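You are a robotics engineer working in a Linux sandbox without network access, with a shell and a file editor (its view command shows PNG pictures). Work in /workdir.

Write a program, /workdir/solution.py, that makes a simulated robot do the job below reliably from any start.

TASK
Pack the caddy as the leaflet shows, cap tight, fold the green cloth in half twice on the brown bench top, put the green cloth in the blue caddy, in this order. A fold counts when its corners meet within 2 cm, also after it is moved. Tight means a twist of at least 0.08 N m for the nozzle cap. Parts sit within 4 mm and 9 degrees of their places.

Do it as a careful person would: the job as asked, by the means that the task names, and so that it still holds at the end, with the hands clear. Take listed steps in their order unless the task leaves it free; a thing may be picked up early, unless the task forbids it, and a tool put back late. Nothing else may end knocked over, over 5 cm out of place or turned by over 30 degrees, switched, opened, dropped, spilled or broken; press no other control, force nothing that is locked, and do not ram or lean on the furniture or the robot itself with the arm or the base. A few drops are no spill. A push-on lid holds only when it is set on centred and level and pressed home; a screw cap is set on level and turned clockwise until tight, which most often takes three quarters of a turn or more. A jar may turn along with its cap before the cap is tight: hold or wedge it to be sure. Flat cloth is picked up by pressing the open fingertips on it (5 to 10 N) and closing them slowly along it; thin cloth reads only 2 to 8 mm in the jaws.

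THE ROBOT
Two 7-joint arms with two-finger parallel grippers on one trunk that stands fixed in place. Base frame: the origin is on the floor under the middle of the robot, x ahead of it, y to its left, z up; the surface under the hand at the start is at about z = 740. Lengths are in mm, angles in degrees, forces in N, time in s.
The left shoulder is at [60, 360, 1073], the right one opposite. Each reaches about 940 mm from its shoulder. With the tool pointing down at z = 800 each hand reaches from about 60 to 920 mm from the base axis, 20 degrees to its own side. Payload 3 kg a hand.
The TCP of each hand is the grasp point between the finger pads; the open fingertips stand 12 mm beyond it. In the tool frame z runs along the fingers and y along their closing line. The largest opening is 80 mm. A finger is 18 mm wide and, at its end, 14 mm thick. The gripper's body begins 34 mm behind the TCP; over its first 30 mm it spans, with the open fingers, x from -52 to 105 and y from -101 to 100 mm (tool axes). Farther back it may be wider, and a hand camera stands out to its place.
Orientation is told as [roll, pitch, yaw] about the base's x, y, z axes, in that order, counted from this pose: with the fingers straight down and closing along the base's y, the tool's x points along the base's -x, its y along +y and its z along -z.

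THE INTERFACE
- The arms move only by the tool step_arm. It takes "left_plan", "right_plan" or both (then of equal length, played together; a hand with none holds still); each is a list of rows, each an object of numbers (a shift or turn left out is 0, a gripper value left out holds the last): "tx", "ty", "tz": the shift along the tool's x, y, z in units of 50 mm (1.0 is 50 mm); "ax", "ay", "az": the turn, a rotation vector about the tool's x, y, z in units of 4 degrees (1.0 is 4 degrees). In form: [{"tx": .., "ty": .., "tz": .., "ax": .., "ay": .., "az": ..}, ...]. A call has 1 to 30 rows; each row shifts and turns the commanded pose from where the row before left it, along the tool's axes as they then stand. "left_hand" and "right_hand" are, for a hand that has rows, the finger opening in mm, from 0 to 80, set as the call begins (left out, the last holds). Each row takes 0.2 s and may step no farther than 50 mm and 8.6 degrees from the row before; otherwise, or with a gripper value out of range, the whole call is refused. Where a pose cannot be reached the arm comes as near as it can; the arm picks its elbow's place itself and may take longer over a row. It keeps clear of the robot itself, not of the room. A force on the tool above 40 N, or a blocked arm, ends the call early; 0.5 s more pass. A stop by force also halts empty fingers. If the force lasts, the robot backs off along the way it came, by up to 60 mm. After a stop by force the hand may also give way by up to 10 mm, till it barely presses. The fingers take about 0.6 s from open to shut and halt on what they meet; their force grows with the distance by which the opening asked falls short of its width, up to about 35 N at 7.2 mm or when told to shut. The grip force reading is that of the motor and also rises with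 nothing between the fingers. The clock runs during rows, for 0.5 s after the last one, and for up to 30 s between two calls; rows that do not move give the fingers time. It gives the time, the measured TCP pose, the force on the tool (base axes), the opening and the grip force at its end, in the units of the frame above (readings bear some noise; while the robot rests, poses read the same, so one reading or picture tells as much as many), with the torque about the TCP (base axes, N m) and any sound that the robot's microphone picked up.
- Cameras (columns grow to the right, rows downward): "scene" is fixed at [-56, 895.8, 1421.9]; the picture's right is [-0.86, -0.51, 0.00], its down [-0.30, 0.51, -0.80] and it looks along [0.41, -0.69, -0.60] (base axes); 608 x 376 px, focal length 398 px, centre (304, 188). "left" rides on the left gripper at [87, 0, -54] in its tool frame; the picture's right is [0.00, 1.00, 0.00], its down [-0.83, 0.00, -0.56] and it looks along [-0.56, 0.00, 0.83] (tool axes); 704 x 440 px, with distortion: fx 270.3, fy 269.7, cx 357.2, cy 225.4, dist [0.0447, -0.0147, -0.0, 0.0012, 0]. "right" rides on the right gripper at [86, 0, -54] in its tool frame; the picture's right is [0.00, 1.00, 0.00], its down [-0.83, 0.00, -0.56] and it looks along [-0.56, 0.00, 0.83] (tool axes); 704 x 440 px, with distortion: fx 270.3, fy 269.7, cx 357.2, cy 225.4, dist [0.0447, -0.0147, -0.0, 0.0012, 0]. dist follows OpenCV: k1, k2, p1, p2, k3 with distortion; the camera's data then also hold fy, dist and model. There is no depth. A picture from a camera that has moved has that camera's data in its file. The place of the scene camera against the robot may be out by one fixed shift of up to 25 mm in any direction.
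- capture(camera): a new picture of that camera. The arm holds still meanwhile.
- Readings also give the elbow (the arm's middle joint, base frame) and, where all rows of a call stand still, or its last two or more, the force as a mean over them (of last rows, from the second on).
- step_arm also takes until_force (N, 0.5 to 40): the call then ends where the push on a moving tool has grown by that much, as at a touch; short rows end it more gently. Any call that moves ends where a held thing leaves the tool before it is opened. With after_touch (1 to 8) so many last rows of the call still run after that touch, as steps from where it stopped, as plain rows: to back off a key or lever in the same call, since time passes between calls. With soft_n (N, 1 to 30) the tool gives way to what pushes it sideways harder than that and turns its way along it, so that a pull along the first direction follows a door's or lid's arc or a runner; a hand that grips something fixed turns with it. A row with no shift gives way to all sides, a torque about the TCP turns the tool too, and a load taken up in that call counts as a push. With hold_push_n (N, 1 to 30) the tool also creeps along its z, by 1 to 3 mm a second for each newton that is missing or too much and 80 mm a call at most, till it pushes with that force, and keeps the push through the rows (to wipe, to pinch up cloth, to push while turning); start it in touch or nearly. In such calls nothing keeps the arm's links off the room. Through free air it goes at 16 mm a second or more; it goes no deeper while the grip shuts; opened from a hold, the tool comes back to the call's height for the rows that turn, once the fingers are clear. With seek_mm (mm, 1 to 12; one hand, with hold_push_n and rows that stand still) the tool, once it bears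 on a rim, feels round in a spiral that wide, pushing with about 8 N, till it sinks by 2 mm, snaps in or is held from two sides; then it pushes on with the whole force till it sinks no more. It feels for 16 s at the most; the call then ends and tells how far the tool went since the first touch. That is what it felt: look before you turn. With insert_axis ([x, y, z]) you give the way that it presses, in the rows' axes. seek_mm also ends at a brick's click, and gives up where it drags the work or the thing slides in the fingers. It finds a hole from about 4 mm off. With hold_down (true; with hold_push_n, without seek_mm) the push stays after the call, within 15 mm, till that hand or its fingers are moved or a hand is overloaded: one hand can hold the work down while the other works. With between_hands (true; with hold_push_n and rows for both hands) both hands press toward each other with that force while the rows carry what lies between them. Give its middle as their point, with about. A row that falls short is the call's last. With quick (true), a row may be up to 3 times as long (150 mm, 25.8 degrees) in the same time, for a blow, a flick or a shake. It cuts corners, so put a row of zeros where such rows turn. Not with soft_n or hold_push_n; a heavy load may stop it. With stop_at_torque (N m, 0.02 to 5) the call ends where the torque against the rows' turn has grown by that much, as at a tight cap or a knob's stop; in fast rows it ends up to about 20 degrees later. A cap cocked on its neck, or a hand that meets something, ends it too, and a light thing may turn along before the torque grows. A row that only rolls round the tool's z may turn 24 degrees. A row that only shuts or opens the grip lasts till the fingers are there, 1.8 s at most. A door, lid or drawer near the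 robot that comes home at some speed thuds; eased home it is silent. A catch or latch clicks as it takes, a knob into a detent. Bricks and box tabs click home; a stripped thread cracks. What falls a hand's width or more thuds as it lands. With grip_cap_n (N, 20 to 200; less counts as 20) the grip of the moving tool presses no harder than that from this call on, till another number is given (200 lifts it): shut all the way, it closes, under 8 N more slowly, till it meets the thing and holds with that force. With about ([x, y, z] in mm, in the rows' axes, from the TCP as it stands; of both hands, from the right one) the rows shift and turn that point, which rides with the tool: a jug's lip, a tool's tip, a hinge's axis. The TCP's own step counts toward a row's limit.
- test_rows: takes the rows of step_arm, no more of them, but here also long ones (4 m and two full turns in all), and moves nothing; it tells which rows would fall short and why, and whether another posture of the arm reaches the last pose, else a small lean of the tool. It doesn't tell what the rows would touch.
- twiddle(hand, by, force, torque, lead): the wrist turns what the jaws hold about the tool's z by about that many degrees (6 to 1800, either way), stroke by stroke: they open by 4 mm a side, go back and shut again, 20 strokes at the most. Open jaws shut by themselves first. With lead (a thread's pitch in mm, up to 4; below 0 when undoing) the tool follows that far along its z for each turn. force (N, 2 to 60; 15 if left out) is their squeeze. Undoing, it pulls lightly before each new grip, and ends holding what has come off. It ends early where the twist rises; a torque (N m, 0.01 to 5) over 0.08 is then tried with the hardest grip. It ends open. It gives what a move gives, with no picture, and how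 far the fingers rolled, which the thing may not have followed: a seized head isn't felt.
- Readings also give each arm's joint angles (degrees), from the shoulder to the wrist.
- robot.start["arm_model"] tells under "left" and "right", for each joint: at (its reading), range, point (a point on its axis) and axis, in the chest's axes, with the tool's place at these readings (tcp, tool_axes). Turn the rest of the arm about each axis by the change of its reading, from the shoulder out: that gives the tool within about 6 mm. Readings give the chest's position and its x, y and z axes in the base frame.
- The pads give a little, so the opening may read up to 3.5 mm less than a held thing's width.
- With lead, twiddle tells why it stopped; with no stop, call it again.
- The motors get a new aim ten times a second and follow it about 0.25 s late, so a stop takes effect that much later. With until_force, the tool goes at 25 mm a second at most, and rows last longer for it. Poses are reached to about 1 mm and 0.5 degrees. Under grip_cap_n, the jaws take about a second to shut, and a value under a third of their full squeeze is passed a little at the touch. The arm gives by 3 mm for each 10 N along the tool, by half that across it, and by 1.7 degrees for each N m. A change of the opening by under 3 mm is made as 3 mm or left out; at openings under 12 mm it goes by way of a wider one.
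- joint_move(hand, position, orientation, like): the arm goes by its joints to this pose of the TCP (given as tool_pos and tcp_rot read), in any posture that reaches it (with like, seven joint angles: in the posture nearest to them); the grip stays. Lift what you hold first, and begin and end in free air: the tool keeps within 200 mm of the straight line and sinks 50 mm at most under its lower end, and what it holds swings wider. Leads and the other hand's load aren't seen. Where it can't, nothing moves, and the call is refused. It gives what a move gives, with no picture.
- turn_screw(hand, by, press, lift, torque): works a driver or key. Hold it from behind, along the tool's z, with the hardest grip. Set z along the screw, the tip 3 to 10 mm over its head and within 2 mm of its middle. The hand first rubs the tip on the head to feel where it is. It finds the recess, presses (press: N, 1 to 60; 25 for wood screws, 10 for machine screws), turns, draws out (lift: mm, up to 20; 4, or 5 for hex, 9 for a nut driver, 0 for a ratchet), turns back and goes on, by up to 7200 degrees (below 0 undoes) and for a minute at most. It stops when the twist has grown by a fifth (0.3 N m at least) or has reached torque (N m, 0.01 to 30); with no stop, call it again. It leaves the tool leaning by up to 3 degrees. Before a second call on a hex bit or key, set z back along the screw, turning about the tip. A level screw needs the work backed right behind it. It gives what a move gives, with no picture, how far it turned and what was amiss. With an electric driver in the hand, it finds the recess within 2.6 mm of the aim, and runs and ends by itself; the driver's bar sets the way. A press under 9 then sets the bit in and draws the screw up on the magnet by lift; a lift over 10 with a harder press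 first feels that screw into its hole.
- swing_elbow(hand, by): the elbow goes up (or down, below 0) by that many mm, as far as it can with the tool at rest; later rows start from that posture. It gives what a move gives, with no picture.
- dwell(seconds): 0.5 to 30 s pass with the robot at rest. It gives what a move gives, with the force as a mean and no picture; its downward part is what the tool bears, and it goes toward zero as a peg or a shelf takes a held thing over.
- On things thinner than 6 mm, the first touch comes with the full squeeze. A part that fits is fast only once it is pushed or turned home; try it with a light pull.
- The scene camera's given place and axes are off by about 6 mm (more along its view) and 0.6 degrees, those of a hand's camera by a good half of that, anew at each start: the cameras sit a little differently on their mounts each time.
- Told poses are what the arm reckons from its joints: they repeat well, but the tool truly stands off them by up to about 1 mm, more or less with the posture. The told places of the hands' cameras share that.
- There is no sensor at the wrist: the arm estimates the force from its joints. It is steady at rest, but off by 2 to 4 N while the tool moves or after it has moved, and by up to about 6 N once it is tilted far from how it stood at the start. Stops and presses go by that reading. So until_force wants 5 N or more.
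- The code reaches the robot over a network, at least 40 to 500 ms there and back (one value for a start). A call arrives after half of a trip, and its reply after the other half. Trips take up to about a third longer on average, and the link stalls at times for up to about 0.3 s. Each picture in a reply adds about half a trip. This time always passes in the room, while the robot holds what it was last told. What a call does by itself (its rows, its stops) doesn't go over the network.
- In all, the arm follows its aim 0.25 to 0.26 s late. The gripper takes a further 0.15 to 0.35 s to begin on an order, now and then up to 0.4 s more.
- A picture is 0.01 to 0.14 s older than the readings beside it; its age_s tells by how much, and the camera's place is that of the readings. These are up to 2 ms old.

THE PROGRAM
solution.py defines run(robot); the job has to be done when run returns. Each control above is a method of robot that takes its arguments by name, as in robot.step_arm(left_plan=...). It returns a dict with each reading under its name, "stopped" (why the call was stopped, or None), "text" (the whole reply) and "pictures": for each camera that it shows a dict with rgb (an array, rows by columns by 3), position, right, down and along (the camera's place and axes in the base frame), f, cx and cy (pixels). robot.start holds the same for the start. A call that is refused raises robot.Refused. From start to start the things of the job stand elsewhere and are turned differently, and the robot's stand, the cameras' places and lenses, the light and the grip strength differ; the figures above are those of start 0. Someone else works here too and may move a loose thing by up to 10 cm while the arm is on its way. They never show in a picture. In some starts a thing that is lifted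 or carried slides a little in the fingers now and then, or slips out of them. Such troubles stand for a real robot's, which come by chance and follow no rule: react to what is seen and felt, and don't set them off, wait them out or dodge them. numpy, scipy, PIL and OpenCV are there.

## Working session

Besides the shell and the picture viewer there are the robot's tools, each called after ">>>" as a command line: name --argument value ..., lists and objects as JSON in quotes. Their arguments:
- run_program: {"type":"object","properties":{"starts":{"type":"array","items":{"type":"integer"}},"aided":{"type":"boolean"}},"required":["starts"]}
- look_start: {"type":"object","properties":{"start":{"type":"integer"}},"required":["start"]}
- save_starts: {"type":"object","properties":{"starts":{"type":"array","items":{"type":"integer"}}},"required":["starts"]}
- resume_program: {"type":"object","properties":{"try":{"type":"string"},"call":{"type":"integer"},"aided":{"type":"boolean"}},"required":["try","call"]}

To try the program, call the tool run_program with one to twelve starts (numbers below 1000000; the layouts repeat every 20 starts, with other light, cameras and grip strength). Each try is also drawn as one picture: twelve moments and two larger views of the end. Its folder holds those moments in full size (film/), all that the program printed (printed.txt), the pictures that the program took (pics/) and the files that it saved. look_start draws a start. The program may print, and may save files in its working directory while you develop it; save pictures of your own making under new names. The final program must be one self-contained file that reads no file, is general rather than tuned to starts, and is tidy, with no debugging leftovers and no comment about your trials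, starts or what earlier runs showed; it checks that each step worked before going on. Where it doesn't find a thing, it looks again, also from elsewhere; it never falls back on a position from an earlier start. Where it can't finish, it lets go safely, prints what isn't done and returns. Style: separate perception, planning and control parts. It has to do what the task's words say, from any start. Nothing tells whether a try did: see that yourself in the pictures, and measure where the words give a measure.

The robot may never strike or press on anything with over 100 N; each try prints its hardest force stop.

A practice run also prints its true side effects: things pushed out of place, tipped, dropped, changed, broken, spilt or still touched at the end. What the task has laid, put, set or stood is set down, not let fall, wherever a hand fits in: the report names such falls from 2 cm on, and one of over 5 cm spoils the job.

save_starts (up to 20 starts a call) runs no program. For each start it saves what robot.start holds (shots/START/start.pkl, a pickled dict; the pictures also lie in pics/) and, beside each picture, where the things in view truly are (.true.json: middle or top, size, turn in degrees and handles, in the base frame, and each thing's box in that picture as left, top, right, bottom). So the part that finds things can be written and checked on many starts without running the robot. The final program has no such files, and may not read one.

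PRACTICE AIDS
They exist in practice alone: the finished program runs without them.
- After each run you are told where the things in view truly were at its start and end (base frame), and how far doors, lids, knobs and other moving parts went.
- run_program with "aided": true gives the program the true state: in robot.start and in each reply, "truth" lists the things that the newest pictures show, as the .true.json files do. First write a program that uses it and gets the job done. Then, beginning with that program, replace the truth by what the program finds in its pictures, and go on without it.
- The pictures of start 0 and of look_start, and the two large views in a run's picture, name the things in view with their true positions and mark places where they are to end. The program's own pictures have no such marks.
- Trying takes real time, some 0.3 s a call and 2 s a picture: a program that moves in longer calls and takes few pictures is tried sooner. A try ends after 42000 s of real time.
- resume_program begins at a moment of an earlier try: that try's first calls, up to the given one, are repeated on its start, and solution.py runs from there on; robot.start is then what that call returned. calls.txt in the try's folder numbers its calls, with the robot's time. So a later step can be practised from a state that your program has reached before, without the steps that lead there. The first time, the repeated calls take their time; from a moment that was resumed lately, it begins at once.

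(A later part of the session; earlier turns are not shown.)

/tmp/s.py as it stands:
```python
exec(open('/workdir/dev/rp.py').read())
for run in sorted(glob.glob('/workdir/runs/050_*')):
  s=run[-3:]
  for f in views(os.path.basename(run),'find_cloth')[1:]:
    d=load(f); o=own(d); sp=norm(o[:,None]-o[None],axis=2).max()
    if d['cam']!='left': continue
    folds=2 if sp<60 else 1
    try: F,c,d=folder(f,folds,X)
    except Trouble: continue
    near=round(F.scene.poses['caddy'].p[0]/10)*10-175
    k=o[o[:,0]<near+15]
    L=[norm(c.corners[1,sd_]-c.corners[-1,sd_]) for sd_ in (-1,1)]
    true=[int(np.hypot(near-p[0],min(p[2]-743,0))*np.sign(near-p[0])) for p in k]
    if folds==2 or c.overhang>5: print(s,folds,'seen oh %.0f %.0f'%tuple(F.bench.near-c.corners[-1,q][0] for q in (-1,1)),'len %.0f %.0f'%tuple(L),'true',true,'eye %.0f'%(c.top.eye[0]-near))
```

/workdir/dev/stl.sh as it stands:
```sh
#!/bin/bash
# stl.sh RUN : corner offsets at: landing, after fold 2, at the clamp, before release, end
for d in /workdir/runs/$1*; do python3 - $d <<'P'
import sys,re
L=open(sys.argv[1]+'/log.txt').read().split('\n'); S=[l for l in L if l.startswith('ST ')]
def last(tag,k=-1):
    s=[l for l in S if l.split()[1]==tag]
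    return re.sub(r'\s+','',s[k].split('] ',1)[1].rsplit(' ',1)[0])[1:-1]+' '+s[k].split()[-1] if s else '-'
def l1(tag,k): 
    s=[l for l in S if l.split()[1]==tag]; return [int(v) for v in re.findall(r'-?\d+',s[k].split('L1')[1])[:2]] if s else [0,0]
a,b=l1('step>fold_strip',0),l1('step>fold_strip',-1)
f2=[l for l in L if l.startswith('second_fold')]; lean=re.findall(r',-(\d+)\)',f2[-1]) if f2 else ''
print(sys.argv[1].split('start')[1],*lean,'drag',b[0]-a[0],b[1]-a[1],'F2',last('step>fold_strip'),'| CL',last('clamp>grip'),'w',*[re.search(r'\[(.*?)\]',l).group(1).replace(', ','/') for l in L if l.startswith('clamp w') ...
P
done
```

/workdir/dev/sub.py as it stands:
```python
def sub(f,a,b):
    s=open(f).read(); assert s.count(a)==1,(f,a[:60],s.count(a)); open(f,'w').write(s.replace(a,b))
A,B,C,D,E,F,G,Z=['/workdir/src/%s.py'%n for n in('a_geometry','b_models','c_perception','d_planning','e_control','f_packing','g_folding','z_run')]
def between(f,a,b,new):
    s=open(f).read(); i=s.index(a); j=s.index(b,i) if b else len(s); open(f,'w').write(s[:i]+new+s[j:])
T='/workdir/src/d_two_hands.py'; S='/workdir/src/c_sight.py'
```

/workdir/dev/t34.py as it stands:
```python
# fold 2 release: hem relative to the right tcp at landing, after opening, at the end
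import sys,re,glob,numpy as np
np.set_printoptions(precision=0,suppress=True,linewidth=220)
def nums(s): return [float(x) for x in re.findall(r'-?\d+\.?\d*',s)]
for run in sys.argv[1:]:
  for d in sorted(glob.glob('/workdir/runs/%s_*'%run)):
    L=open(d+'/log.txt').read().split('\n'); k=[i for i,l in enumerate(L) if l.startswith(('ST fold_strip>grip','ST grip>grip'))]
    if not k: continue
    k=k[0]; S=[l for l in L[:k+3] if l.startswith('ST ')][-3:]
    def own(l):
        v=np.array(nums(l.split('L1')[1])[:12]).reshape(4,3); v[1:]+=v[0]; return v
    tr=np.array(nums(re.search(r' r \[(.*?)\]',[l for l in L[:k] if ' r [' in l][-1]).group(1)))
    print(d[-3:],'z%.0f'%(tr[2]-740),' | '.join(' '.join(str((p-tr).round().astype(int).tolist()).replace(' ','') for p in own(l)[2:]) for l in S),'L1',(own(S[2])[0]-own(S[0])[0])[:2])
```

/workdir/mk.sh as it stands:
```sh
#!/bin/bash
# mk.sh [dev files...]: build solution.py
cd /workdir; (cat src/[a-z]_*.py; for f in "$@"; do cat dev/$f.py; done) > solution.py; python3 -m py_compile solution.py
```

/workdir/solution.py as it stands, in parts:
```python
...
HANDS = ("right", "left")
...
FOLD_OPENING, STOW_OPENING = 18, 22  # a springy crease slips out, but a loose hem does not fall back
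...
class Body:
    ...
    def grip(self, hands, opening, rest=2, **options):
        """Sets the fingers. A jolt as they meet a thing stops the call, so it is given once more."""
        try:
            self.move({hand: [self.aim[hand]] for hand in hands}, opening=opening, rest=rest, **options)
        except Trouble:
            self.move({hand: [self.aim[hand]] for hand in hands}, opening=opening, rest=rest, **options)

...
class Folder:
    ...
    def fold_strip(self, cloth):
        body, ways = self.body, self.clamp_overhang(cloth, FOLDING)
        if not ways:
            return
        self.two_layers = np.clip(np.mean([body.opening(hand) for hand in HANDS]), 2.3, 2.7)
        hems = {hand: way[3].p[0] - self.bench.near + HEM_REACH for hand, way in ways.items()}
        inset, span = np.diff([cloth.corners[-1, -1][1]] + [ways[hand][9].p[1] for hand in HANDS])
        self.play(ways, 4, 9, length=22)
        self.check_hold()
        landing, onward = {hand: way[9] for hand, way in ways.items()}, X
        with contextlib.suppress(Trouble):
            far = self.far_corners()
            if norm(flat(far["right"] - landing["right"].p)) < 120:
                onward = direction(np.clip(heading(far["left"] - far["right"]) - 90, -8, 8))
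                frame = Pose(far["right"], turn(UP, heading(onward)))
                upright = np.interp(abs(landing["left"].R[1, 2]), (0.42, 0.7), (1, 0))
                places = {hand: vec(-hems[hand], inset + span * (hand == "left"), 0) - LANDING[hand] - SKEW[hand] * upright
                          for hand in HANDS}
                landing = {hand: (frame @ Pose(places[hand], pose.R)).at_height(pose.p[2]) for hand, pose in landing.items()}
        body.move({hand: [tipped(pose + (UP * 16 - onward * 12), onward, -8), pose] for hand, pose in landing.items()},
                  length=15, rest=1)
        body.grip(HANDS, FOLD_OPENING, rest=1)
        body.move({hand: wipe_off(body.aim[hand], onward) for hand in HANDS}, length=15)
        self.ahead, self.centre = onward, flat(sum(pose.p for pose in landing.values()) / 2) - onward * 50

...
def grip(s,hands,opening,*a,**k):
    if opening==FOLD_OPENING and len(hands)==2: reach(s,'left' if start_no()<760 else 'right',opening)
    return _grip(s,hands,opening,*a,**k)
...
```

>>> run_program --starts '[741,743,745,749,752,754,761,763,765,769,772,774]' --aided true

```text
start 741: the program ran to its end; ended at 273 s after 112 calls; force stops 0; side effects: none; picture: runs/056_start741/film.png
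truly, at the start (base frame, mm): square bottle middle [778.0, -301.0, 795.0], turned -111.0 degrees; round brush middle [603.0, -320.0, 808.0], turned -90.0 degrees; flat pencil middle [557.0, -320.0, 806.0], turned -90.0 degrees; clamp pad middle [699.0, -323.0, 770.0], turned 32.0 degrees; clamp pad middle [458.0, -361.0, 770.0], turned -160.0 degrees; nozzle cap middle [801.0, -199.0, 755.0], turned -70.0 degrees; green cloth middle [635.0, 307.0, 741.0], its own corners [[418.0, 459.0, 741.0], [441.0, 138.0, 741.0], [843.0, 162.0, 741.0], [820.0, 483.0, 741.0]], 100% lying open; brown bench top top [745.0, 85.0, 740.0], turned -90.0 degrees; blue caddy top [570.0, -75.0, 746.0], turned -90.0 degrees; blue caddy middle [570.0, -110.0, 761.0], turned -90.0 degrees; green rib middle [521.0, -422.0, 761.0], turned -90.0 degrees; black rib middle [516.0, -459.0, 761.0], turned -90.0 degrees; tip block middle [713.0, -440.0, 760.0], turned -90.0 degrees; red rib middle [527.0, -496.0, 761.0], turned -90.0 degrees; blue rib middle [519.0, -533.0, 761.0], turned -90.0 degrees; root block middle [728.0, -515.0, 757.0], turned -90.0 degrees
truly, at the end (base frame, mm): square bottle middle [778.0, -301.0, 795.0], turned -111.0 degrees; round brush middle [603.0, -320.0, 808.0], turned -90.0 degrees; flat pencil middle [557.0, -320.0, 806.0], turned -90.0 degrees; clamp pad middle [699.0, -323.0, 770.0], turned 32.0 degrees; nozzle cap middle [801.0, -199.0, 755.0], turned -70.0 degrees; green cloth middle [569.0, -82.0, 751.0], its own corners [[476.0, -5.0, 752.0], [474.0, -7.0, 751.0], [469.0, -13.0, 749.0], [470.0, -13.0, 747.0]], 27% lying open; brown bench top top [745.0, 85.0, 740.0], turned -90.0 degrees; blue caddy top [570.0, -75.0, 746.0], turned -90.0 degrees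; iron weight middle [505.0, 625.0, 770.0], turned -90.0 degrees; blue caddy middle [570.0, -110.0, 761.0], turned -90.0 degrees; star knob middle [605.0, 705.0, 750.0], turned -90.0 degrees; star knob middle [605.0, 630.0, 750.0], turned -90.0 degrees; clamp screw middle [737.0, 673.0, 831.0], turned -90.0 degrees; clamp screw middle [737.0, 598.0, 831.0], turned -90.0 degrees; upright c-clamp middle [720.0, 673.0, 793.0], turned -90.0 degrees; upright c-clamp middle [720.0, 598.0, 793.0], turned -90.0 degrees
RESULT True 11.2

start 743: the program ran to its end; ended at 265 s after 107 calls; force stops 0; side effects: none; picture: runs/056_start743/film.png
truly, at the start (base frame, mm): square bottle middle [709.0, -182.0, 795.0], turned 178.0 degrees; round brush middle [553.0, -320.0, 808.0], turned -90.0 degrees; flat pencil middle [507.0, -320.0, 806.0], turned -90.0 degrees; clamp pad middle [523.0, -282.0, 770.0], turned 5.0 degrees; clamp pad middle [417.0, -320.0, 775.0], turned -90.0 degrees; nozzle cap middle [757.0, -294.0, 755.0], turned -111.0 degrees; green cloth middle [595.0, 295.0, 741.0], its own corners [[363.0, 421.0, 741.0], [421.0, 105.0, 741.0], [818.0, 174.0, 741.0], [759.0, 490.0, 741.0]], 100% lying open; brown bench top top [695.0, 85.0, 740.0], turned -90.0 degrees; blue caddy top [520.0, -75.0, 746.0], turned -90.0 degrees; green rib middle [471.0, -422.0, 761.0], turned -90.0 degrees; tip block middle [662.0, -441.0, 760.0], turned -90.0 degrees; black rib middle [466.0, -459.0, 761.0], turned -90.0 degrees; blue caddy middle [520.0, -110.0, 761.0], turned -90.0 degrees; red rib middle [476.0, -496.0, 761.0], turned -90.0 degrees; root block middle [678.0, -515.0, 757.0], turned -90.0 degrees; blue rib middle [469.0, -533.0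, 761.0], turned -90.0 degrees
truly, at the end (base frame, mm): square bottle middle [709.0, -182.0, 795.0], turned 178.0 degrees; round brush middle [553.0, -320.0, 808.0], turned -90.0 degrees; flat pencil middle [507.0, -320.0, 806.0], turned -90.0 degrees; clamp pad middle [523.0, -282.0, 770.0], turned 5.0 degrees; clamp pad middle [417.0, -320.0, 775.0], turned -90.0 degrees; nozzle cap middle [757.0, -294.0, 755.0], turned -111.0 degrees; green cloth middle [522.0, -75.0, 751.0], its own corners [[431.0, -4.0, 757.0], [426.0, 0.0, 751.0], [419.0, -9.0, 748.0], [420.0, -9.0, 747.0]], 26% lying open; brown bench top top [695.0, 85.0, 740.0], turned -90.0 degrees; blue caddy top [520.0, -75.0, 746.0], turned -90.0 degrees; clamp screw middle [687.0, 673.0, 831.0], turned -90.0 degrees; iron weight middle [455.0, 625.0, 770.0], turned -90.0 degrees; locating dowel middle [411.0, 720.0, 765.0], turned -90.0 degrees; blue caddy middle [520.0, -110.0, 761.0], turned -90.0 degrees; clamp screw middle [687.0, 598.0, 831.0], turned -90.0 degrees; locating dowel middle [411.0, 765.0, 765.0], turned -90.0 degrees; star knob middle [555.0, 705.0, 750.0], turned -90.0 degrees
RESULT True 15.8

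start 745: the program ran to its end; ended at 343 s after 118 calls; force stops 0; side effects: none; picture: runs/056_start745/film.png
truly, at the start (base frame, mm): square bottle middle [686.0, -365.0, 795.0], turned -167.0 degrees; round brush middle [553.0, -370.0, 808.0], turned -90.0 degrees; flat pencil middle [507.0, -370.0, 806.0], turned -90.0 degrees; clamp pad middle [735.0, -254.0, 770.0], turned 56.0 degrees; clamp pad middle [360.0, -321.0, 770.0], turned -119.0 degrees; nozzle cap middle [609.0, -365.0, 755.0], turned -21.0 degrees; green cloth middle [602.0, 249.0, 741.0], its own corners [[360.0, 354.0, 741.0], [446.0, 44.0, 741.0], [835.0, 148.0, 741.0], [748.0, 458.0, 741.0]], 100% lying open; brown bench top top [695.0, 35.0, 740.0], turned -90.0 degrees; blue caddy top [520.0, -125.0, 746.0], turned -90.0 degrees; blue caddy middle [520.0, -160.0, 761.0], turned -90.0 degrees; green rib middle [471.0, -472.0, 761.0], turned -90.0 degrees; black rib middle [466.0, -509.0, 761.0], turned -90.0 degrees; red rib middle [476.0, -546.0, 761.0], turned -90.0 degrees; leaflet middle [913.0, -180.0, 873.0], turned -94.0 degrees; tip block middle [662.0, -491.0, 760.0], turned -90.0 degrees
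truly, at the end (base frame, mm): square bottle middle [686.0, -365.0, 795.0], turned -167.0 degrees; round brush middle [553.0, -370.0, 808.0], turned -90.0 degrees; flat pencil middle [507.0, -370.0, 806.0], turned -90.0 degrees; clamp pad middle [735.0, -254.0, 770.0], turned 56.0 degrees; clamp pad middle [360.0, -321.0, 770.0], turned -119.0 degrees; nozzle cap middle [609.0, -365.0, 755.0], turned -21.0 degrees; green cloth middle [519.0, -134.0, 752.0], its own corners [[440.0, -47.0, 754.0], [437.0, -47.0, 750.0], [421.0, -61.0, 749.0], [423.0, -67.0, 747.0]], 26% lying open; brown bench top top [695.0, 35.0, 740.0], turned -90.0 degrees; blue caddy top [520.0, -125.0, 746.0], turned -90.0 degrees; blue caddy middle [520.0, -160.0, 761.0], turned -90.0 degrees; star knob middle [555.0, 655.0, 750.0], turned -90.0 degrees; iron weight middle [455.0, 575.0, 770.0], turned -90.0 degrees; clamp screw middle [687.0, 548.0, 831.0], turned -90.0 degrees; upright c-clamp middle [671.0, 623.0, 793.0], turned -90.0 degrees; star knob middle [555.0, 580.0, 750.0], turned -90.0 degrees; hold-down bar middle [595.0, 743.0, 748.0], turned -90.0 degrees
RESULT True 27.2

start 749: the program ran to its end; ended at 254 s after 99 calls; force stops 0; side effects: none; picture: runs/056_start749/film.png
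truly, at the start (base frame, mm): square bottle middle [748.0, -346.0, 795.0], turned 155.0 degrees; round brush middle [553.0, -420.0, 808.0], turned -90.0 degrees; flat pencil middle [507.0, -420.0, 806.0], turned -90.0 degrees; clamp pad middle [674.0, -438.0, 770.0], turned 41.0 degrees; clamp pad middle [361.0, -397.0, 770.0], turned 22.0 degrees; nozzle cap middle [616.0, -399.0, 755.0], turned -90.0 degrees; green cloth middle [574.0, 139.0, 741.0], its own corners [[383.0, 322.0, 741.0], [356.0, 2.0, 741.0], [757.0, -37.0, 741.0], [784.0, 284.0, 741.0]], 100% lying open; brown bench top top [695.0, -15.0, 740.0], turned -90.0 degrees; blue caddy top [520.0, -175.0, 746.0], turned -90.0 degrees; blue caddy middle [520.0, -210.0, 761.0], turned -90.0 degrees; green rib middle [471.0, -522.0, 761.0], turned -90.0 degrees; black rib middle [466.0, -559.0, 761.0], turned -90.0 degrees; tip block middle [663.0, -540.0, 760.0], turned -90.0 degrees; red rib middle [477.0, -596.0, 761.0], turned -90.0 degrees; blue rib middle [469.0, -633.0, 761.0], turned -90.0 degrees; root block middle [678.0, -615.0, 757.0], turned -90.0 degrees
truly, at the end (base frame, mm): square bottle middle [748.0, -346.0, 795.0], turned 155.0 degrees; round brush middle [553.0, -420.0, 808.0], turned -90.0 degrees; flat pencil middle [507.0, -420.0, 806.0], turned -90.0 degrees; clamp pad middle [674.0, -438.0, 770.0], turned 41.0 degrees; clamp pad middle [361.0, -397.0, 770.0], turned 22.0 degrees; green cloth middle [517.0, -178.0, 750.0], its own corners [[430.0, -95.0, 755.0], [425.0, -96.0, 751.0], [422.0, -106.0, 749.0], [424.0, -105.0, 747.0]], 27% lying open; brown bench top top [695.0, -15.0, 740.0], turned -90.0 degrees; blue caddy top [520.0, -175.0, 746.0], turned -90.0 degrees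; blue caddy middle [520.0, -210.0, 761.0], turned -90.0 degrees; clamp screw middle [687.0, 573.0, 831.0], turned -90.0 degrees; star knob middle [555.0, 605.0, 750.0], turned -90.0 degrees; iron weight middle [455.0, 525.0, 770.0], turned -90.0 degrees; upright c-clamp middle [670.0, 573.0, 793.0], turned -90.0 degrees; star knob middle [555.0, 530.0, 750.0], turned -90.0 degrees; clamp screw middle [687.0, 498.0, 831.0], turned -90.0 degrees; upright c-clamp middle [670.0, 498.0, 793.0], turned -90.0 degrees
RESULT True 14.9

start 752: the program ran to its end; ended at 291 s after 106 calls; force stops 0; side effects: none; picture: runs/056_start752/film.png
truly, at the start (base frame, mm): square bottle middle [652.0, -299.0, 795.0], turned 121.0 degrees; round brush middle [503.0, -320.0, 808.0], turned -90.0 degrees; flat pencil middle [457.0, -320.0, 806.0], turned -90.0 degrees; clamp pad middle [412.0, -320.0, 775.0], turned -90.0 degrees; clamp pad middle [367.0, -320.0, 775.0], turned -90.0 degrees; nozzle cap middle [657.0, -205.0, 755.0], turned -156.0 degrees; green cloth middle [537.0, 325.0, 741.0], its own corners [[353.0, 515.0, 741.0], [314.0, 196.0, 741.0], [713.0, 143.0, 741.0], [752.0, 462.0, 741.0]], 100% lying open; brown bench top top [645.0, 85.0, 740.0], turned -90.0 degrees; blue caddy top [470.0, -75.0, 746.0], turned -90.0 degrees; green rib middle [421.0, -422.0, 761.0], turned -90.0 degrees; blue caddy middle [470.0, -110.0, 761.0], turned -90.0 degrees; black rib middle [416.0, -459.0, 761.0], turned -90.0 degrees; red rib middle [427.0, -496.0, 761.0], turned -90.0 degrees; tip block middle [613.0, -440.0, 760.0], turned -90.0 degrees; blue rib middle [419.0, -533.0, 761.0], turned -90.0 degrees; white rib middle [414.0, -570.0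, 761.0], turned -90.0 degrees
truly, at the end (base frame, mm): square bottle middle [652.0, -299.0, 795.0], turned 121.0 degrees; round brush middle [503.0, -320.0, 808.0], turned -90.0 degrees; flat pencil middle [457.0, -320.0, 806.0], turned -90.0 degrees; clamp pad middle [412.0, -320.0, 775.0], turned -90.0 degrees; clamp pad middle [367.0, -320.0, 775.0], turned -90.0 degrees; nozzle cap middle [657.0, -205.0, 755.0], turned -156.0 degrees; green cloth middle [474.0, -74.0, 751.0], its own corners [[381.0, -5.0, 752.0], [377.0, -1.0, 750.0], [373.0, -6.0, 749.0], [370.0, -4.0, 747.0]], 27% lying open; brown bench top top [645.0, 85.0, 740.0], turned -90.0 degrees; blue caddy top [470.0, -75.0, 746.0], turned -90.0 degrees; clamp screw middle [637.0, 598.0, 831.0], turned -90.0 degrees; upright c-clamp middle [620.0, 673.0, 793.0], turned -90.0 degrees; blue caddy middle [470.0, -110.0, 761.0], turned -90.0 degrees; upright c-clamp middle [620.0, 598.0, 793.0], turned -90.0 degrees; star knob middle [505.0, 630.0, 750.0], turned -90.0 degrees; iron weight middle [405.0, 625.0, 770.0], turned -90.0 degrees; hold-down bar middle [545.0, 793.0, 748.0], turned -90.0 degrees
RESULT True 12.1

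start 754: the program ran to its end; ended at 265 s after 116 calls; force stops 0; side effects: none; picture: runs/056_start754/film.png
truly, at the start (base frame, mm): square bottle middle [821.0, -322.0, 795.0], turned -71.0 degrees; round brush middle [653.0, -370.0, 808.0], turned -90.0 degrees; flat pencil middle [607.0, -370.0, 806.0], turned -90.0 degrees; clamp pad middle [641.0, -408.0, 770.0], turned 3.0 degrees; clamp pad middle [469.0, -349.0, 770.0], turned 117.0 degrees; nozzle cap middle [748.0, -378.0, 755.0], turned -21.0 degrees; green cloth middle [668.0, 198.0, 741.0], its own corners [[478.0, 382.0, 741.0], [449.0, 62.0, 741.0], [850.0, 22.0, 741.0], [879.0, 342.0, 741.0]], 100% lying open; brown bench top top [795.0, 35.0, 740.0], turned -90.0 degrees; blue caddy top [620.0, -125.0, 746.0], turned -90.0 degrees; green rib middle [571.0, -472.0, 761.0], turned -90.0 degrees; blue caddy middle [620.0, -160.0, 761.0], turned -90.0 degrees; black rib middle [566.0, -509.0, 761.0], turned -90.0 degrees; red rib middle [577.0, -546.0, 761.0], turned -90.0 degrees; tip block middle [763.0, -490.0, 760.0], turned -90.0 degrees; blue rib middle [569.0, -583.0, 761.0], turned -90.0 degrees; white rib middle [564.0, -620.0, 761.0], turned -90.0 degrees
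truly, at the end (base frame, mm): square bottle middle [821.0, -322.0, 795.0], turned -71.0 degrees; round brush middle [653.0, -370.0, 808.0], turned -90.0 degrees; flat pencil middle [607.0, -370.0, 806.0], turned -90.0 degrees; clamp pad middle [641.0, -408.0, 770.0], turned 3.0 degrees; clamp pad middle [469.0, -349.0, 770.0], turned 117.0 degrees; nozzle cap middle [748.0, -378.0, 755.0], turned -21.0 degrees; green cloth middle [620.0, -129.0, 751.0], its own corners [[533.0, -48.0, 756.0], [531.0, -45.0, 750.0], [521.0, -59.0, 748.0], [526.0, -57.0, 747.0]], 27% lying open; brown bench top top [795.0, 35.0, 740.0], turned -90.0 degrees; blue caddy top [620.0, -125.0, 746.0], turned -90.0 degrees; locating dowel middle [511.0, 670.0, 765.0], turned -90.0 degrees; locating dowel middle [511.0, 715.0, 765.0], turned -90.0 degrees; blue caddy middle [620.0, -160.0, 761.0], turned -90.0 degrees; iron weight middle [555.0, 575.0, 770.0], turned -90.0 degrees; long door block middle [511.0, 815.0, 746.0], turned -90.0 degrees; star knob middle [655.0, 655.0, 750.0], turned -90.0 degrees; star knob middle [655.0, 580.0, 750.0], turned -90.0 degrees
RESULT True 18.1

start 761: the program ran to its end; ended at 259 s after 102 calls; force stops 0; side effects: none; picture: runs/056_start761/film.png
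truly, at the start (base frame, mm): square bottle middle [778.0, -301.0, 795.0], turned -111.0 degrees; round brush middle [603.0, -320.0, 808.0], turned -90.0 degrees; flat pencil middle [557.0, -320.0, 806.0], turned -90.0 degrees; clamp pad middle [699.0, -323.0, 770.0], turned 32.0 degrees; clamp pad middle [458.0, -361.0, 770.0], turned -160.0 degrees; nozzle cap middle [801.0, -199.0, 755.0], turned -70.0 degrees; green cloth middle [635.0, 307.0, 741.0], its own corners [[418.0, 459.0, 741.0], [441.0, 138.0, 741.0], [843.0, 162.0, 741.0], [820.0, 483.0, 741.0]], 100% lying open; brown bench top top [745.0, 85.0, 740.0], turned -90.0 degrees; blue caddy top [570.0, -75.0, 746.0], turned -90.0 degrees; green rib middle [521.0, -422.0, 761.0], turned -90.0 degrees; black rib middle [516.0, -459.0, 761.0], turned -90.0 degrees; red rib middle [527.0, -496.0, 761.0], turned -90.0 degrees; tip block middle [713.0, -440.0, 760.0], turned -90.0 degrees; blue rib middle [519.0, -533.0, 761.0], turned -90.0 degrees; white rib middle [514.0, -570.0, 761.0], turned -90.0 degrees; root block middle [728.0, -515.0, 757.0], turned -90.0 degrees
truly, at the end (base frame, mm): square bottle middle [778.0, -301.0, 795.0], turned -111.0 degrees; round brush middle [603.0, -320.0, 808.0], turned -90.0 degrees; flat pencil middle [557.0, -320.0, 806.0], turned -90.0 degrees; clamp pad middle [699.0, -323.0, 770.0], turned 32.0 degrees; clamp pad middle [458.0, -361.0, 770.0], turned -160.0 degrees; nozzle cap middle [801.0, -199.0, 755.0], turned -70.0 degrees; green cloth middle [569.0, -83.0, 751.0], its own corners [[476.0, -10.0, 752.0], [475.0, -8.0, 750.0], [471.0, -6.0, 749.0], [473.0, -7.0, 747.0]], 26% lying open; brown bench top top [745.0, 85.0, 740.0], turned -90.0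 degrees; blue caddy top [570.0, -75.0, 746.0], turned -90.0 degrees; iron weight middle [505.0, 625.0, 770.0], turned -90.0 degrees; blue caddy middle [570.0, -110.0, 761.0], turned -90.0 degrees; star knob middle [605.0, 630.0, 750.0], turned -90.0 degrees; clamp screw middle [737.0, 673.0, 831.0], turned -90.0 degrees; clamp screw middle [737.0, 598.0, 831.0], turned -90.0 degrees; upright c-clamp middle [720.0, 673.0, 793.0], turned -90.0 degrees; upright c-clamp middle [720.0, 598.0, 793.0], turned -90.0 degrees
RESULT True 7.1

start 763: the program ran to its end; ended at 280 s after 108 calls; force stops 0; side effects: none; picture: runs/056_start763/film.png
truly, at the start (base frame, mm): square bottle middle [709.0, -182.0, 795.0], turned 178.0 degrees; round brush middle [553.0, -320.0, 808.0], turned -90.0 degrees; flat pencil middle [507.0, -320.0, 806.0], turned -90.0 degrees; clamp pad middle [523.0, -282.0, 770.0], turned 5.0 degrees; clamp pad middle [417.0, -320.0, 775.0], turned -90.0 degrees; nozzle cap middle [757.0, -294.0, 755.0], turned -111.0 degrees; green cloth middle [595.0, 295.0, 741.0], its own corners [[363.0, 421.0, 741.0], [421.0, 105.0, 741.0], [818.0, 174.0, 741.0], [759.0, 490.0, 741.0]], 100% lying open; brown bench top top [695.0, 85.0, 740.0], turned -90.0 degrees; blue caddy top [520.0, -75.0, 746.0], turned -90.0 degrees; blue caddy middle [520.0, -110.0, 761.0], turned -90.0 degrees; green rib middle [471.0, -422.0, 761.0], turned -90.0 degrees; tip block middle [662.0, -441.0, 760.0], turned -90.0 degrees; black rib middle [466.0, -459.0, 761.0], turned -90.0 degrees; red rib middle [476.0, -496.0, 761.0], turned -90.0 degrees; root block middle [678.0, -515.0, 757.0], turned -90.0 degrees; blue rib middle [469.0,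 -533.0, 761.0], turned -90.0 degrees
truly, at the end (base frame, mm): square bottle middle [709.0, -182.0, 795.0], turned 178.0 degrees; round brush middle [553.0, -320.0, 808.0], turned -90.0 degrees; flat pencil middle [507.0, -320.0, 806.0], turned -90.0 degrees; clamp pad middle [523.0, -282.0, 770.0], turned 5.0 degrees; clamp pad middle [417.0, -320.0, 775.0], turned -90.0 degrees; nozzle cap middle [757.0, -294.0, 755.0], turned -111.0 degrees; green cloth middle [518.0, -80.0, 751.0], its own corners [[427.0, -4.0, 752.0], [424.0, -7.0, 751.0], [420.0, -7.0, 749.0], [420.0, -9.0, 747.0]], 26% lying open; brown bench top top [695.0, 85.0, 740.0], turned -90.0 degrees; blue caddy top [520.0, -75.0, 746.0], turned -90.0 degrees; clamp screw middle [687.0, 673.0, 831.0], turned -90.0 degrees; blue caddy middle [520.0, -110.0, 761.0], turned -90.0 degrees; clamp screw middle [687.0, 598.0, 831.0], turned -90.0 degrees; star knob middle [555.0, 630.0, 750.0], turned -90.0 degrees; upright c-clamp middle [671.0, 598.0, 793.0], turned -90.0 degrees; green rib middle [471.0, -422.0, 761.0], turned -90.0 degrees
RESULT True 9.9

start 765: the program ran to its end; ended at 270 s after 98 calls; force stops 0; side effects: none; picture: runs/056_start765/film.png
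truly, at the start (base frame, mm): square bottle middle [686.0, -365.0, 795.0], turned -167.0 degrees; round brush middle [553.0, -370.0, 808.0], turned -90.0 degrees; flat pencil middle [507.0, -370.0, 806.0], turned -90.0 degrees; clamp pad middle [735.0, -253.0, 770.0], turned 56.0 degrees; clamp pad middle [360.0, -320.0, 770.0], turned -119.0 degrees; nozzle cap middle [609.0, -365.0, 755.0], turned -21.0 degrees; green cloth middle [602.0, 249.0, 741.0], its own corners [[359.0, 354.0, 741.0], [446.0, 45.0, 741.0], [835.0, 148.0, 741.0], [748.0, 458.0, 741.0]], 100% lying open; brown bench top top [695.0, 35.0, 740.0], turned -90.0 degrees; blue caddy top [520.0, -125.0, 746.0], turned -90.0 degrees; blue caddy middle [520.0, -160.0, 761.0], turned -90.0 degrees; green rib middle [471.0, -472.0, 761.0], turned -90.0 degrees; black rib middle [466.0, -509.0, 761.0], turned -90.0 degrees; red rib middle [477.0, -546.0, 761.0], turned -90.0 degrees; tip block middle [663.0, -490.0, 760.0], turned -90.0 degrees; blue rib middle [469.0, -583.0, 761.0], turned -90.0 degrees; white rib middle [464.0, -620.0, 761.0], turned -90.0 degrees
truly, at the end (base frame, mm): square bottle middle [686.0, -365.0, 795.0], turned -167.0 degrees; round brush middle [553.0, -370.0, 808.0], turned -90.0 degrees; flat pencil middle [507.0, -370.0, 806.0], turned -90.0 degrees; clamp pad middle [735.0, -253.0, 770.0], turned 56.0 degrees; clamp pad middle [360.0, -320.0, 770.0], turned -119.0 degrees; nozzle cap middle [609.0, -365.0, 755.0], turned -21.0 degrees; green cloth middle [520.0, -131.0, 751.0], its own corners [[427.0, -58.0, 752.0], [422.0, -60.0, 750.0], [421.0, -59.0, 748.0], [420.0, -64.0, 747.0]], 26% lying open; brown bench top top [695.0, 35.0, 740.0], turned -90.0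 degrees; blue caddy top [520.0, -125.0, 746.0], turned -90.0 degrees; blue caddy middle [520.0, -160.0, 761.0], turned -90.0 degrees; star knob middle [555.0, 655.0, 750.0], turned -90.0 degrees; iron weight middle [455.0, 575.0, 770.0], turned -90.0 degrees; clamp screw middle [687.0, 548.0, 831.0], turned -90.0 degrees; upright c-clamp middle [670.0, 623.0, 793.0], turned -90.0 degrees; star knob middle [555.0, 580.0, 750.0], turned -90.0 degrees; hold-down bar middle [595.0, 743.0, 748.0], turned -90.0 degrees
RESULT True 10.5

start 769: the program ran to its end; ended at 270 s after 112 calls; force stops 0; side effects: none; picture: runs/056_start769/film.png
truly, at the start (base frame, mm): square bottle middle [748.0, -346.0, 795.0], turned 155.0 degrees; round brush middle [553.0, -420.0, 808.0], turned -90.0 degrees; flat pencil middle [507.0, -420.0, 806.0], turned -90.0 degrees; clamp pad middle [674.0, -438.0, 770.0], turned 41.0 degrees; clamp pad middle [361.0, -397.0, 770.0], turned 22.0 degrees; nozzle cap middle [616.0, -399.0, 755.0], turned -90.0 degrees; green cloth middle [574.0, 139.0, 741.0], its own corners [[383.0, 322.0, 741.0], [356.0, 2.0, 741.0], [757.0, -37.0, 741.0], [784.0, 284.0, 741.0]], 100% lying open; brown bench top top [695.0, -15.0, 740.0], turned -90.0 degrees; blue caddy top [520.0, -175.0, 746.0], turned -90.0 degrees; blue caddy middle [520.0, -210.0, 761.0], turned -90.0 degrees; green rib middle [471.0, -522.0, 761.0], turned -90.0 degrees; black rib middle [466.0, -559.0, 761.0], turned -90.0 degrees; red rib middle [477.0, -596.0, 761.0], turned -90.0 degrees; blue rib middle [469.0, -633.0, 761.0], turned -90.0 degrees
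truly, at the end (base frame, mm): square bottle middle [748.0, -346.0, 795.0], turned 155.0 degrees; round brush middle [553.0, -420.0, 808.0], turned -90.0 degrees; flat pencil middle [507.0, -420.0, 806.0], turned -90.0 degrees; clamp pad middle [674.0, -438.0, 770.0], turned 41.0 degrees; clamp pad middle [361.0, -397.0, 770.0], turned 22.0 degrees; nozzle cap middle [616.0, -399.0, 755.0], turned -90.0 degrees; green cloth middle [519.0, -173.0, 751.0], its own corners [[432.0, -103.0, 756.0], [425.0, -98.0, 751.0], [423.0, -96.0, 749.0], [424.0, -96.0, 747.0]], 27% lying open; brown bench top top [695.0, -15.0, 740.0], turned -90.0 degrees; blue caddy top [520.0, -175.0, 746.0], turned -90.0 degrees; blue caddy middle [520.0, -210.0, 761.0], turned -90.0 degrees; locating dowel middle [411.0, 620.0, 765.0], turned -90.0 degrees; star knob middle [555.0, 605.0, 750.0], turned -90.0 degrees; iron weight middle [455.0, 525.0, 770.0], turned -90.0 degrees; star knob middle [555.0, 530.0, 750.0], turned -90.0 degrees; upright c-clamp middle [670.0, 498.0, 793.0], turned -90.0 degrees; green rib middle [471.0, -522.0, 761.0], turned -90.0 degrees
RESULT True 13.9

start 772: the program ran to its end; ended at 266 s after 106 calls; force stops 0; side effects: none; picture: runs/056_start772/film.png
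truly, at the start (base frame, mm): square bottle middle [652.0, -299.0, 795.0], turned 121.0 degrees; round brush middle [503.0, -320.0, 808.0], turned -90.0 degrees; flat pencil middle [457.0, -320.0, 806.0], turned -90.0 degrees; clamp pad middle [412.0, -320.0, 775.0], turned -90.0 degrees; clamp pad middle [367.0, -320.0, 775.0], turned -90.0 degrees; nozzle cap middle [657.0, -205.0, 755.0], turned -156.0 degrees; green cloth middle [537.0, 325.0, 741.0], its own corners [[353.0, 515.0, 741.0], [314.0, 196.0, 741.0], [713.0, 143.0, 741.0], [752.0, 462.0, 741.0]], 100% lying open; brown bench top top [645.0, 85.0, 740.0], turned -90.0 degrees; blue caddy top [470.0, -75.0, 746.0], turned -90.0 degrees; blue caddy middle [470.0, -110.0, 761.0], turned -90.0 degrees; tip block middle [613.0, -440.0, 760.0], turned -90.0 degrees; green rib middle [421.0, -422.0, 761.0], turned -90.0 degrees; black rib middle [416.0, -459.0, 761.0], turned -90.0 degrees; red rib middle [427.0, -496.0, 761.0], turned -90.0 degrees; root block middle [628.0, -515.0, 757.0], turned -90.0 degrees; leaflet middle [849.0, -78.0, 873.0], turned -92.0 degrees
truly, at the end (base frame, mm): square bottle middle [652.0, -299.0, 795.0], turned 121.0 degrees; round brush middle [503.0, -320.0, 808.0], turned -90.0 degrees; flat pencil middle [457.0, -320.0, 806.0], turned -90.0 degrees; clamp pad middle [412.0, -320.0, 775.0], turned -90.0 degrees; clamp pad middle [367.0, -320.0, 775.0], turned -90.0 degrees; nozzle cap middle [657.0, -205.0, 755.0], turned -156.0 degrees; green cloth middle [468.0, -82.0, 751.0], its own corners [[373.0, -14.0, 752.0], [371.0, -12.0, 750.0], [368.0, -9.0, 748.0], [370.0, -7.0, 747.0]], 26% lying open; brown bench top top [645.0, 85.0, 740.0], turned -90.0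 degrees; blue caddy top [470.0, -75.0, 746.0], turned -90.0 degrees; clamp screw middle [637.0, 673.0, 831.0], turned -90.0 degrees; clamp screw middle [637.0, 598.0, 831.0], turned -90.0 degrees; upright c-clamp middle [620.0, 673.0, 793.0], turned -90.0 degrees; blue caddy middle [470.0, -110.0, 761.0], turned -90.0 degrees; star knob middle [505.0, 705.0, 750.0], turned -90.0 degrees; upright c-clamp middle [620.0, 598.0, 793.0], turned -90.0 degrees; star knob middle [505.0, 630.0, 750.0], turned -90.0 degrees
RESULT True 9.1

start 774: the program ran to its end; ended at 294 s after 125 calls; force stops 0; side effects: none; picture: runs/056_start774/film.png
truly, at the start (base frame, mm): square bottle middle [821.0, -323.0, 795.0], turned -71.0 degrees; round brush middle [653.0, -370.0, 808.0], turned -90.0 degrees; flat pencil middle [607.0, -370.0, 806.0], turned -90.0 degrees; clamp pad middle [641.0, -409.0, 770.0], turned 3.0 degrees; clamp pad middle [469.0, -349.0, 770.0], turned 117.0 degrees; nozzle cap middle [748.0, -378.0, 755.0], turned -21.0 degrees; green cloth middle [668.0, 198.0, 741.0], its own corners [[478.0, 382.0, 741.0], [449.0, 62.0, 741.0], [850.0, 21.0, 741.0], [879.0, 342.0, 741.0]], 100% lying open; brown bench top top [795.0, 35.0, 740.0], turned -90.0 degrees; blue caddy top [620.0, -125.0, 746.0], turned -90.0 degrees; blue caddy middle [620.0, -160.0, 761.0], turned -90.0 degrees; green rib middle [571.0, -472.0, 761.0], turned -90.0 degrees; black rib middle [566.0, -509.0, 761.0], turned -90.0 degrees; red rib middle [576.0, -546.0, 761.0], turned -90.0 degrees; tip block middle [762.0, -491.0, 760.0], turned -90.0 degrees; blue rib middle [569.0, -583.0, 761.0], turned -90.0 degrees; clamp screw middle [787.0, 548.0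, 831.0], turned -90.0 degrees
truly, at the end (base frame, mm): square bottle middle [821.0, -323.0, 795.0], turned -71.0 degrees; round brush middle [653.0, -370.0, 808.0], turned -90.0 degrees; flat pencil middle [607.0, -370.0, 806.0], turned -90.0 degrees; clamp pad middle [641.0, -409.0, 770.0], turned 3.0 degrees; clamp pad middle [469.0, -349.0, 770.0], turned 117.0 degrees; nozzle cap middle [748.0, -378.0, 755.0], turned -21.0 degrees; green cloth middle [620.0, -131.0, 751.0], its own corners [[529.0, -67.0, 756.0], [521.0, -67.0, 754.0], [516.0, -61.0, 748.0], [517.0, -59.0, 747.0]], 28% lying open; brown bench top top [795.0, 35.0, 740.0], turned -90.0 degrees; blue caddy top [620.0, -125.0, 746.0], turned -90.0 degrees; locating dowel middle [511.0, 670.0, 765.0], turned -90.0 degrees; blue caddy middle [620.0, -160.0, 761.0], turned -90.0 degrees; iron weight middle [555.0, 575.0, 770.0], turned -90.0 degrees; star knob middle [655.0, 580.0, 750.0], turned -90.0 degrees; green rib middle [571.0, -472.0, 761.0], turned -90.0 degrees; leaflet middle [986.0, -184.0, 873.0], turned -86.0 degrees
RESULT True 17.0
```

```bash
cd /workdir; ls runs | tail -14; bash dev/stl.sh 056 | cut -c1-200; python3 dev/t34.py 056
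```

```text
055_start720
055_start727
056_start741
056_start743
056_start745
056_start749
056_start752
056_start754
056_start761
056_start763
056_start765
056_start769
056_start772
056_start774
741 drag 0 0 F2 [6,1,2],[1,-10,3],[3,-7,4] 12.1 | CL - w 2.7/2.5 4.1/4.2 | END [-1,0,2],[4,6,4],[6,8,5] 11.2 sh 4
743 drag 0 0 F2 [5,0,2],[-3,-9,3],[-6,-1,7] 12.1 | CL - w 2.7/2.7 4.2/4.4 | END [-1,0,1],[6,9,4],[11,5,10] 15.8 sh 3
745 drag 0 0 F2 [5,-2,2],[-13,-9,6],[-11,-14,3] 20.0 | CL - w 2.6/2.6 4.3/3.8 | END [-2,6,2],[17,20,7],[14,20,3] 27.2 sh 4
749 drag 0 0 F2 [6,1,2],[4,-10,3],[3,-2,7] 11.2 | CL - w 2.7/2.4 4.1/4.1 | END [-2,-1,2],[1,9,4],[6,10,8] 14.9 sh 2
752 drag 0 0 F2 [6,0,2],[2,-4,3],[2,5,5] 9.2 | CL - w 2.5/2.5 4.0/4.3 | END [3,-2,2],[7,3,3],[11,-1,5] 12.1 sh 3
754 drag 0 0 F2 [6,0,2],[-3,-12,3],[-5,-5,7] 15.0 | CL - w 2.7/2.7 4.1/4.1 | END [-5,-2,1],[5,12,3],[7,9,9] 18.1 sh 4
761 drag 0 0 F2 [6,-2,2],[7,-3,3],[8,5,5] 10.7 | CL - w 2.8/2.6 4.4/4.6 | END [-2,1,2],[2,-1,3],[3,-3,5] 7.1 sh 3
763 drag 0 0 F2 [4,-2,2],[4,-4,3],[3,-2,5] 6.4 | CL - w 2.6/2.6 4.1/4.4 | END [0,2,2],[4,2,4],[7,5,5] 9.9 sh 3
765 drag 0 0 F2 [4,-5,2],[8,-5,3],[7,-1,5] 9.9 | CL - w 2.4/2.4 4.1/4.3 | END [1,5,1],[2,4,3],[7,6,5] 10.5 sh 2
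769 drag 0 0 F2 [7,0,2],[8,2,3],[4,11,8] 14.2 | CL - w 2.4/2.7 4.3/4.3 | END [-1,0,2],[1,-2,4],[8,-7,9] 13.9 sh 3
772 drag 0 0 F2 [6,1,2],[10,1,3],[11,7,5] 14.0 | CL - w 2.7/2.6 4.2/4.4 | END [-2,-2,1],[1,-5,3],[3,-7,5] 9.1 sh 3
774 drag 0 0 F2 [6,1,2],[3,3,9],[-1,11,10] 14.9 | CL - w 2.8/2.7 4.3/4.8 | END [-1,-2,1],[4,-8,7],[12,-8,9] 17.0 sh 5
741 z47 [5,-12,9] [8,-4,16] | [5,-26,-12] [-5,-18,1] | [41,-27,-43] [43,-24,-42] L1 [0. 0.]
743 z48 [4,-14,9] [4,-3,10] | [-4,-17,1] [-10,-10,-2] | [40,-27,-44] [36,-19,-40] L1 [0. 0.]
745 z47 [1,-4,3] [3,-16,12] | [-8,-11,2] [0,-16,3] | [28,-25,-40] [30,-30,-43] L1 [0. 0.]
749 z48 [5,-13,10] [5,0,12] | [0,-17,4] [-3,-5,12] | [44,-28,-44] [43,-20,-40] L1 [0. 0.]
752 z44 [2,-15,5] [4,-7,11] | [0,-20,-2] [-1,-14,10] | [40,-23,-40] [40,-14,-38] L1 [0. 0.]
754 z47 [6,-14,11] [6,-2,11] | [-2,-20,1] [-4,-14,0] | [36,-28,-43] [34,-20,-39] L1 [0. 0.]
761 z46 [5,-12,10] [7,-2,14] | [-4,-13,1] [-3,-1,10] | [48,-18,-42] [49,-10,-40] L1 [0. 0.]
763 z47 [6,-11,11] [8,-4,17] | [-3,-10,3] [-3,-4,11] | [45,-17,-43] [44,-15,-41] L1 [0. 0.]
765 z46 [5,-15,8] [7,-8,13] | [-3,-13,2] [-4,-6,8] | [51,-18,-42] [50,-14,-40] L1 [0. 0.]
769 z46 [5,-14,8] [6,-2,11] | [-4,-12,-1] [-5,-1,5] | [48,-14,-42] [44,-5,-37] L1 [0. 0.]
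772 z46 [3,-15,6] [6,-5,13] | [-3,-12,-1] [-4,-4,8] | [47,-15,-42] [48,-9,-40] L1 [0. 0.]
774 z45 [6,-14,10] [6,0,12] | [-2,-13,-15] [-12,-3,-14] | [43,-12,-35] [39,-4,-34] L1 [0. 0.]
```

```bash
cd /workdir; cat > /tmp/e.py <<'E'
exec(open('/workdir/dev/sub.py').read())
sub(G,'''        body.grip(HANDS, FOLD_OPENING, rest=1)
''','''        for hand in HANDS:  # the hem shifts toward the hand that holds it last, so the order is fixed
            body.grip([hand], FOLD_OPENING, rest=1)
''')
E
python3 /tmp/e.py; ./mk.sh; wc solution.py; head -30 solution.py; grep -n "open(\|pickle\|truth" solution.py
```

```text
  2264  13990 114386 solution.py
"""Pack the caddy as the leaflet shows, fold the green cloth in half twice and lay it in the caddy.

Parts: geometry, models, perception, planning, control, and the job itself.
Lengths are in mm, angles in degrees, places in the base frame.
"""
import contextlib
import copy
import functools
import itertools
from collections import namedtuple

import cv2
import numpy as np
from scipy.spatial import ConvexHull, cKDTree
from scipy.spatial.transform import Rotation

# ======================================================================================
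# Geometry
# ======================================================================================

X, Y, UP = np.eye(3)
TOOL_DOWN = np.diag([-1.0, 1.0, -1.0])
norm = np.linalg.norm


def vec(*values):
    return np.array(values, float)


def unit(v):
```

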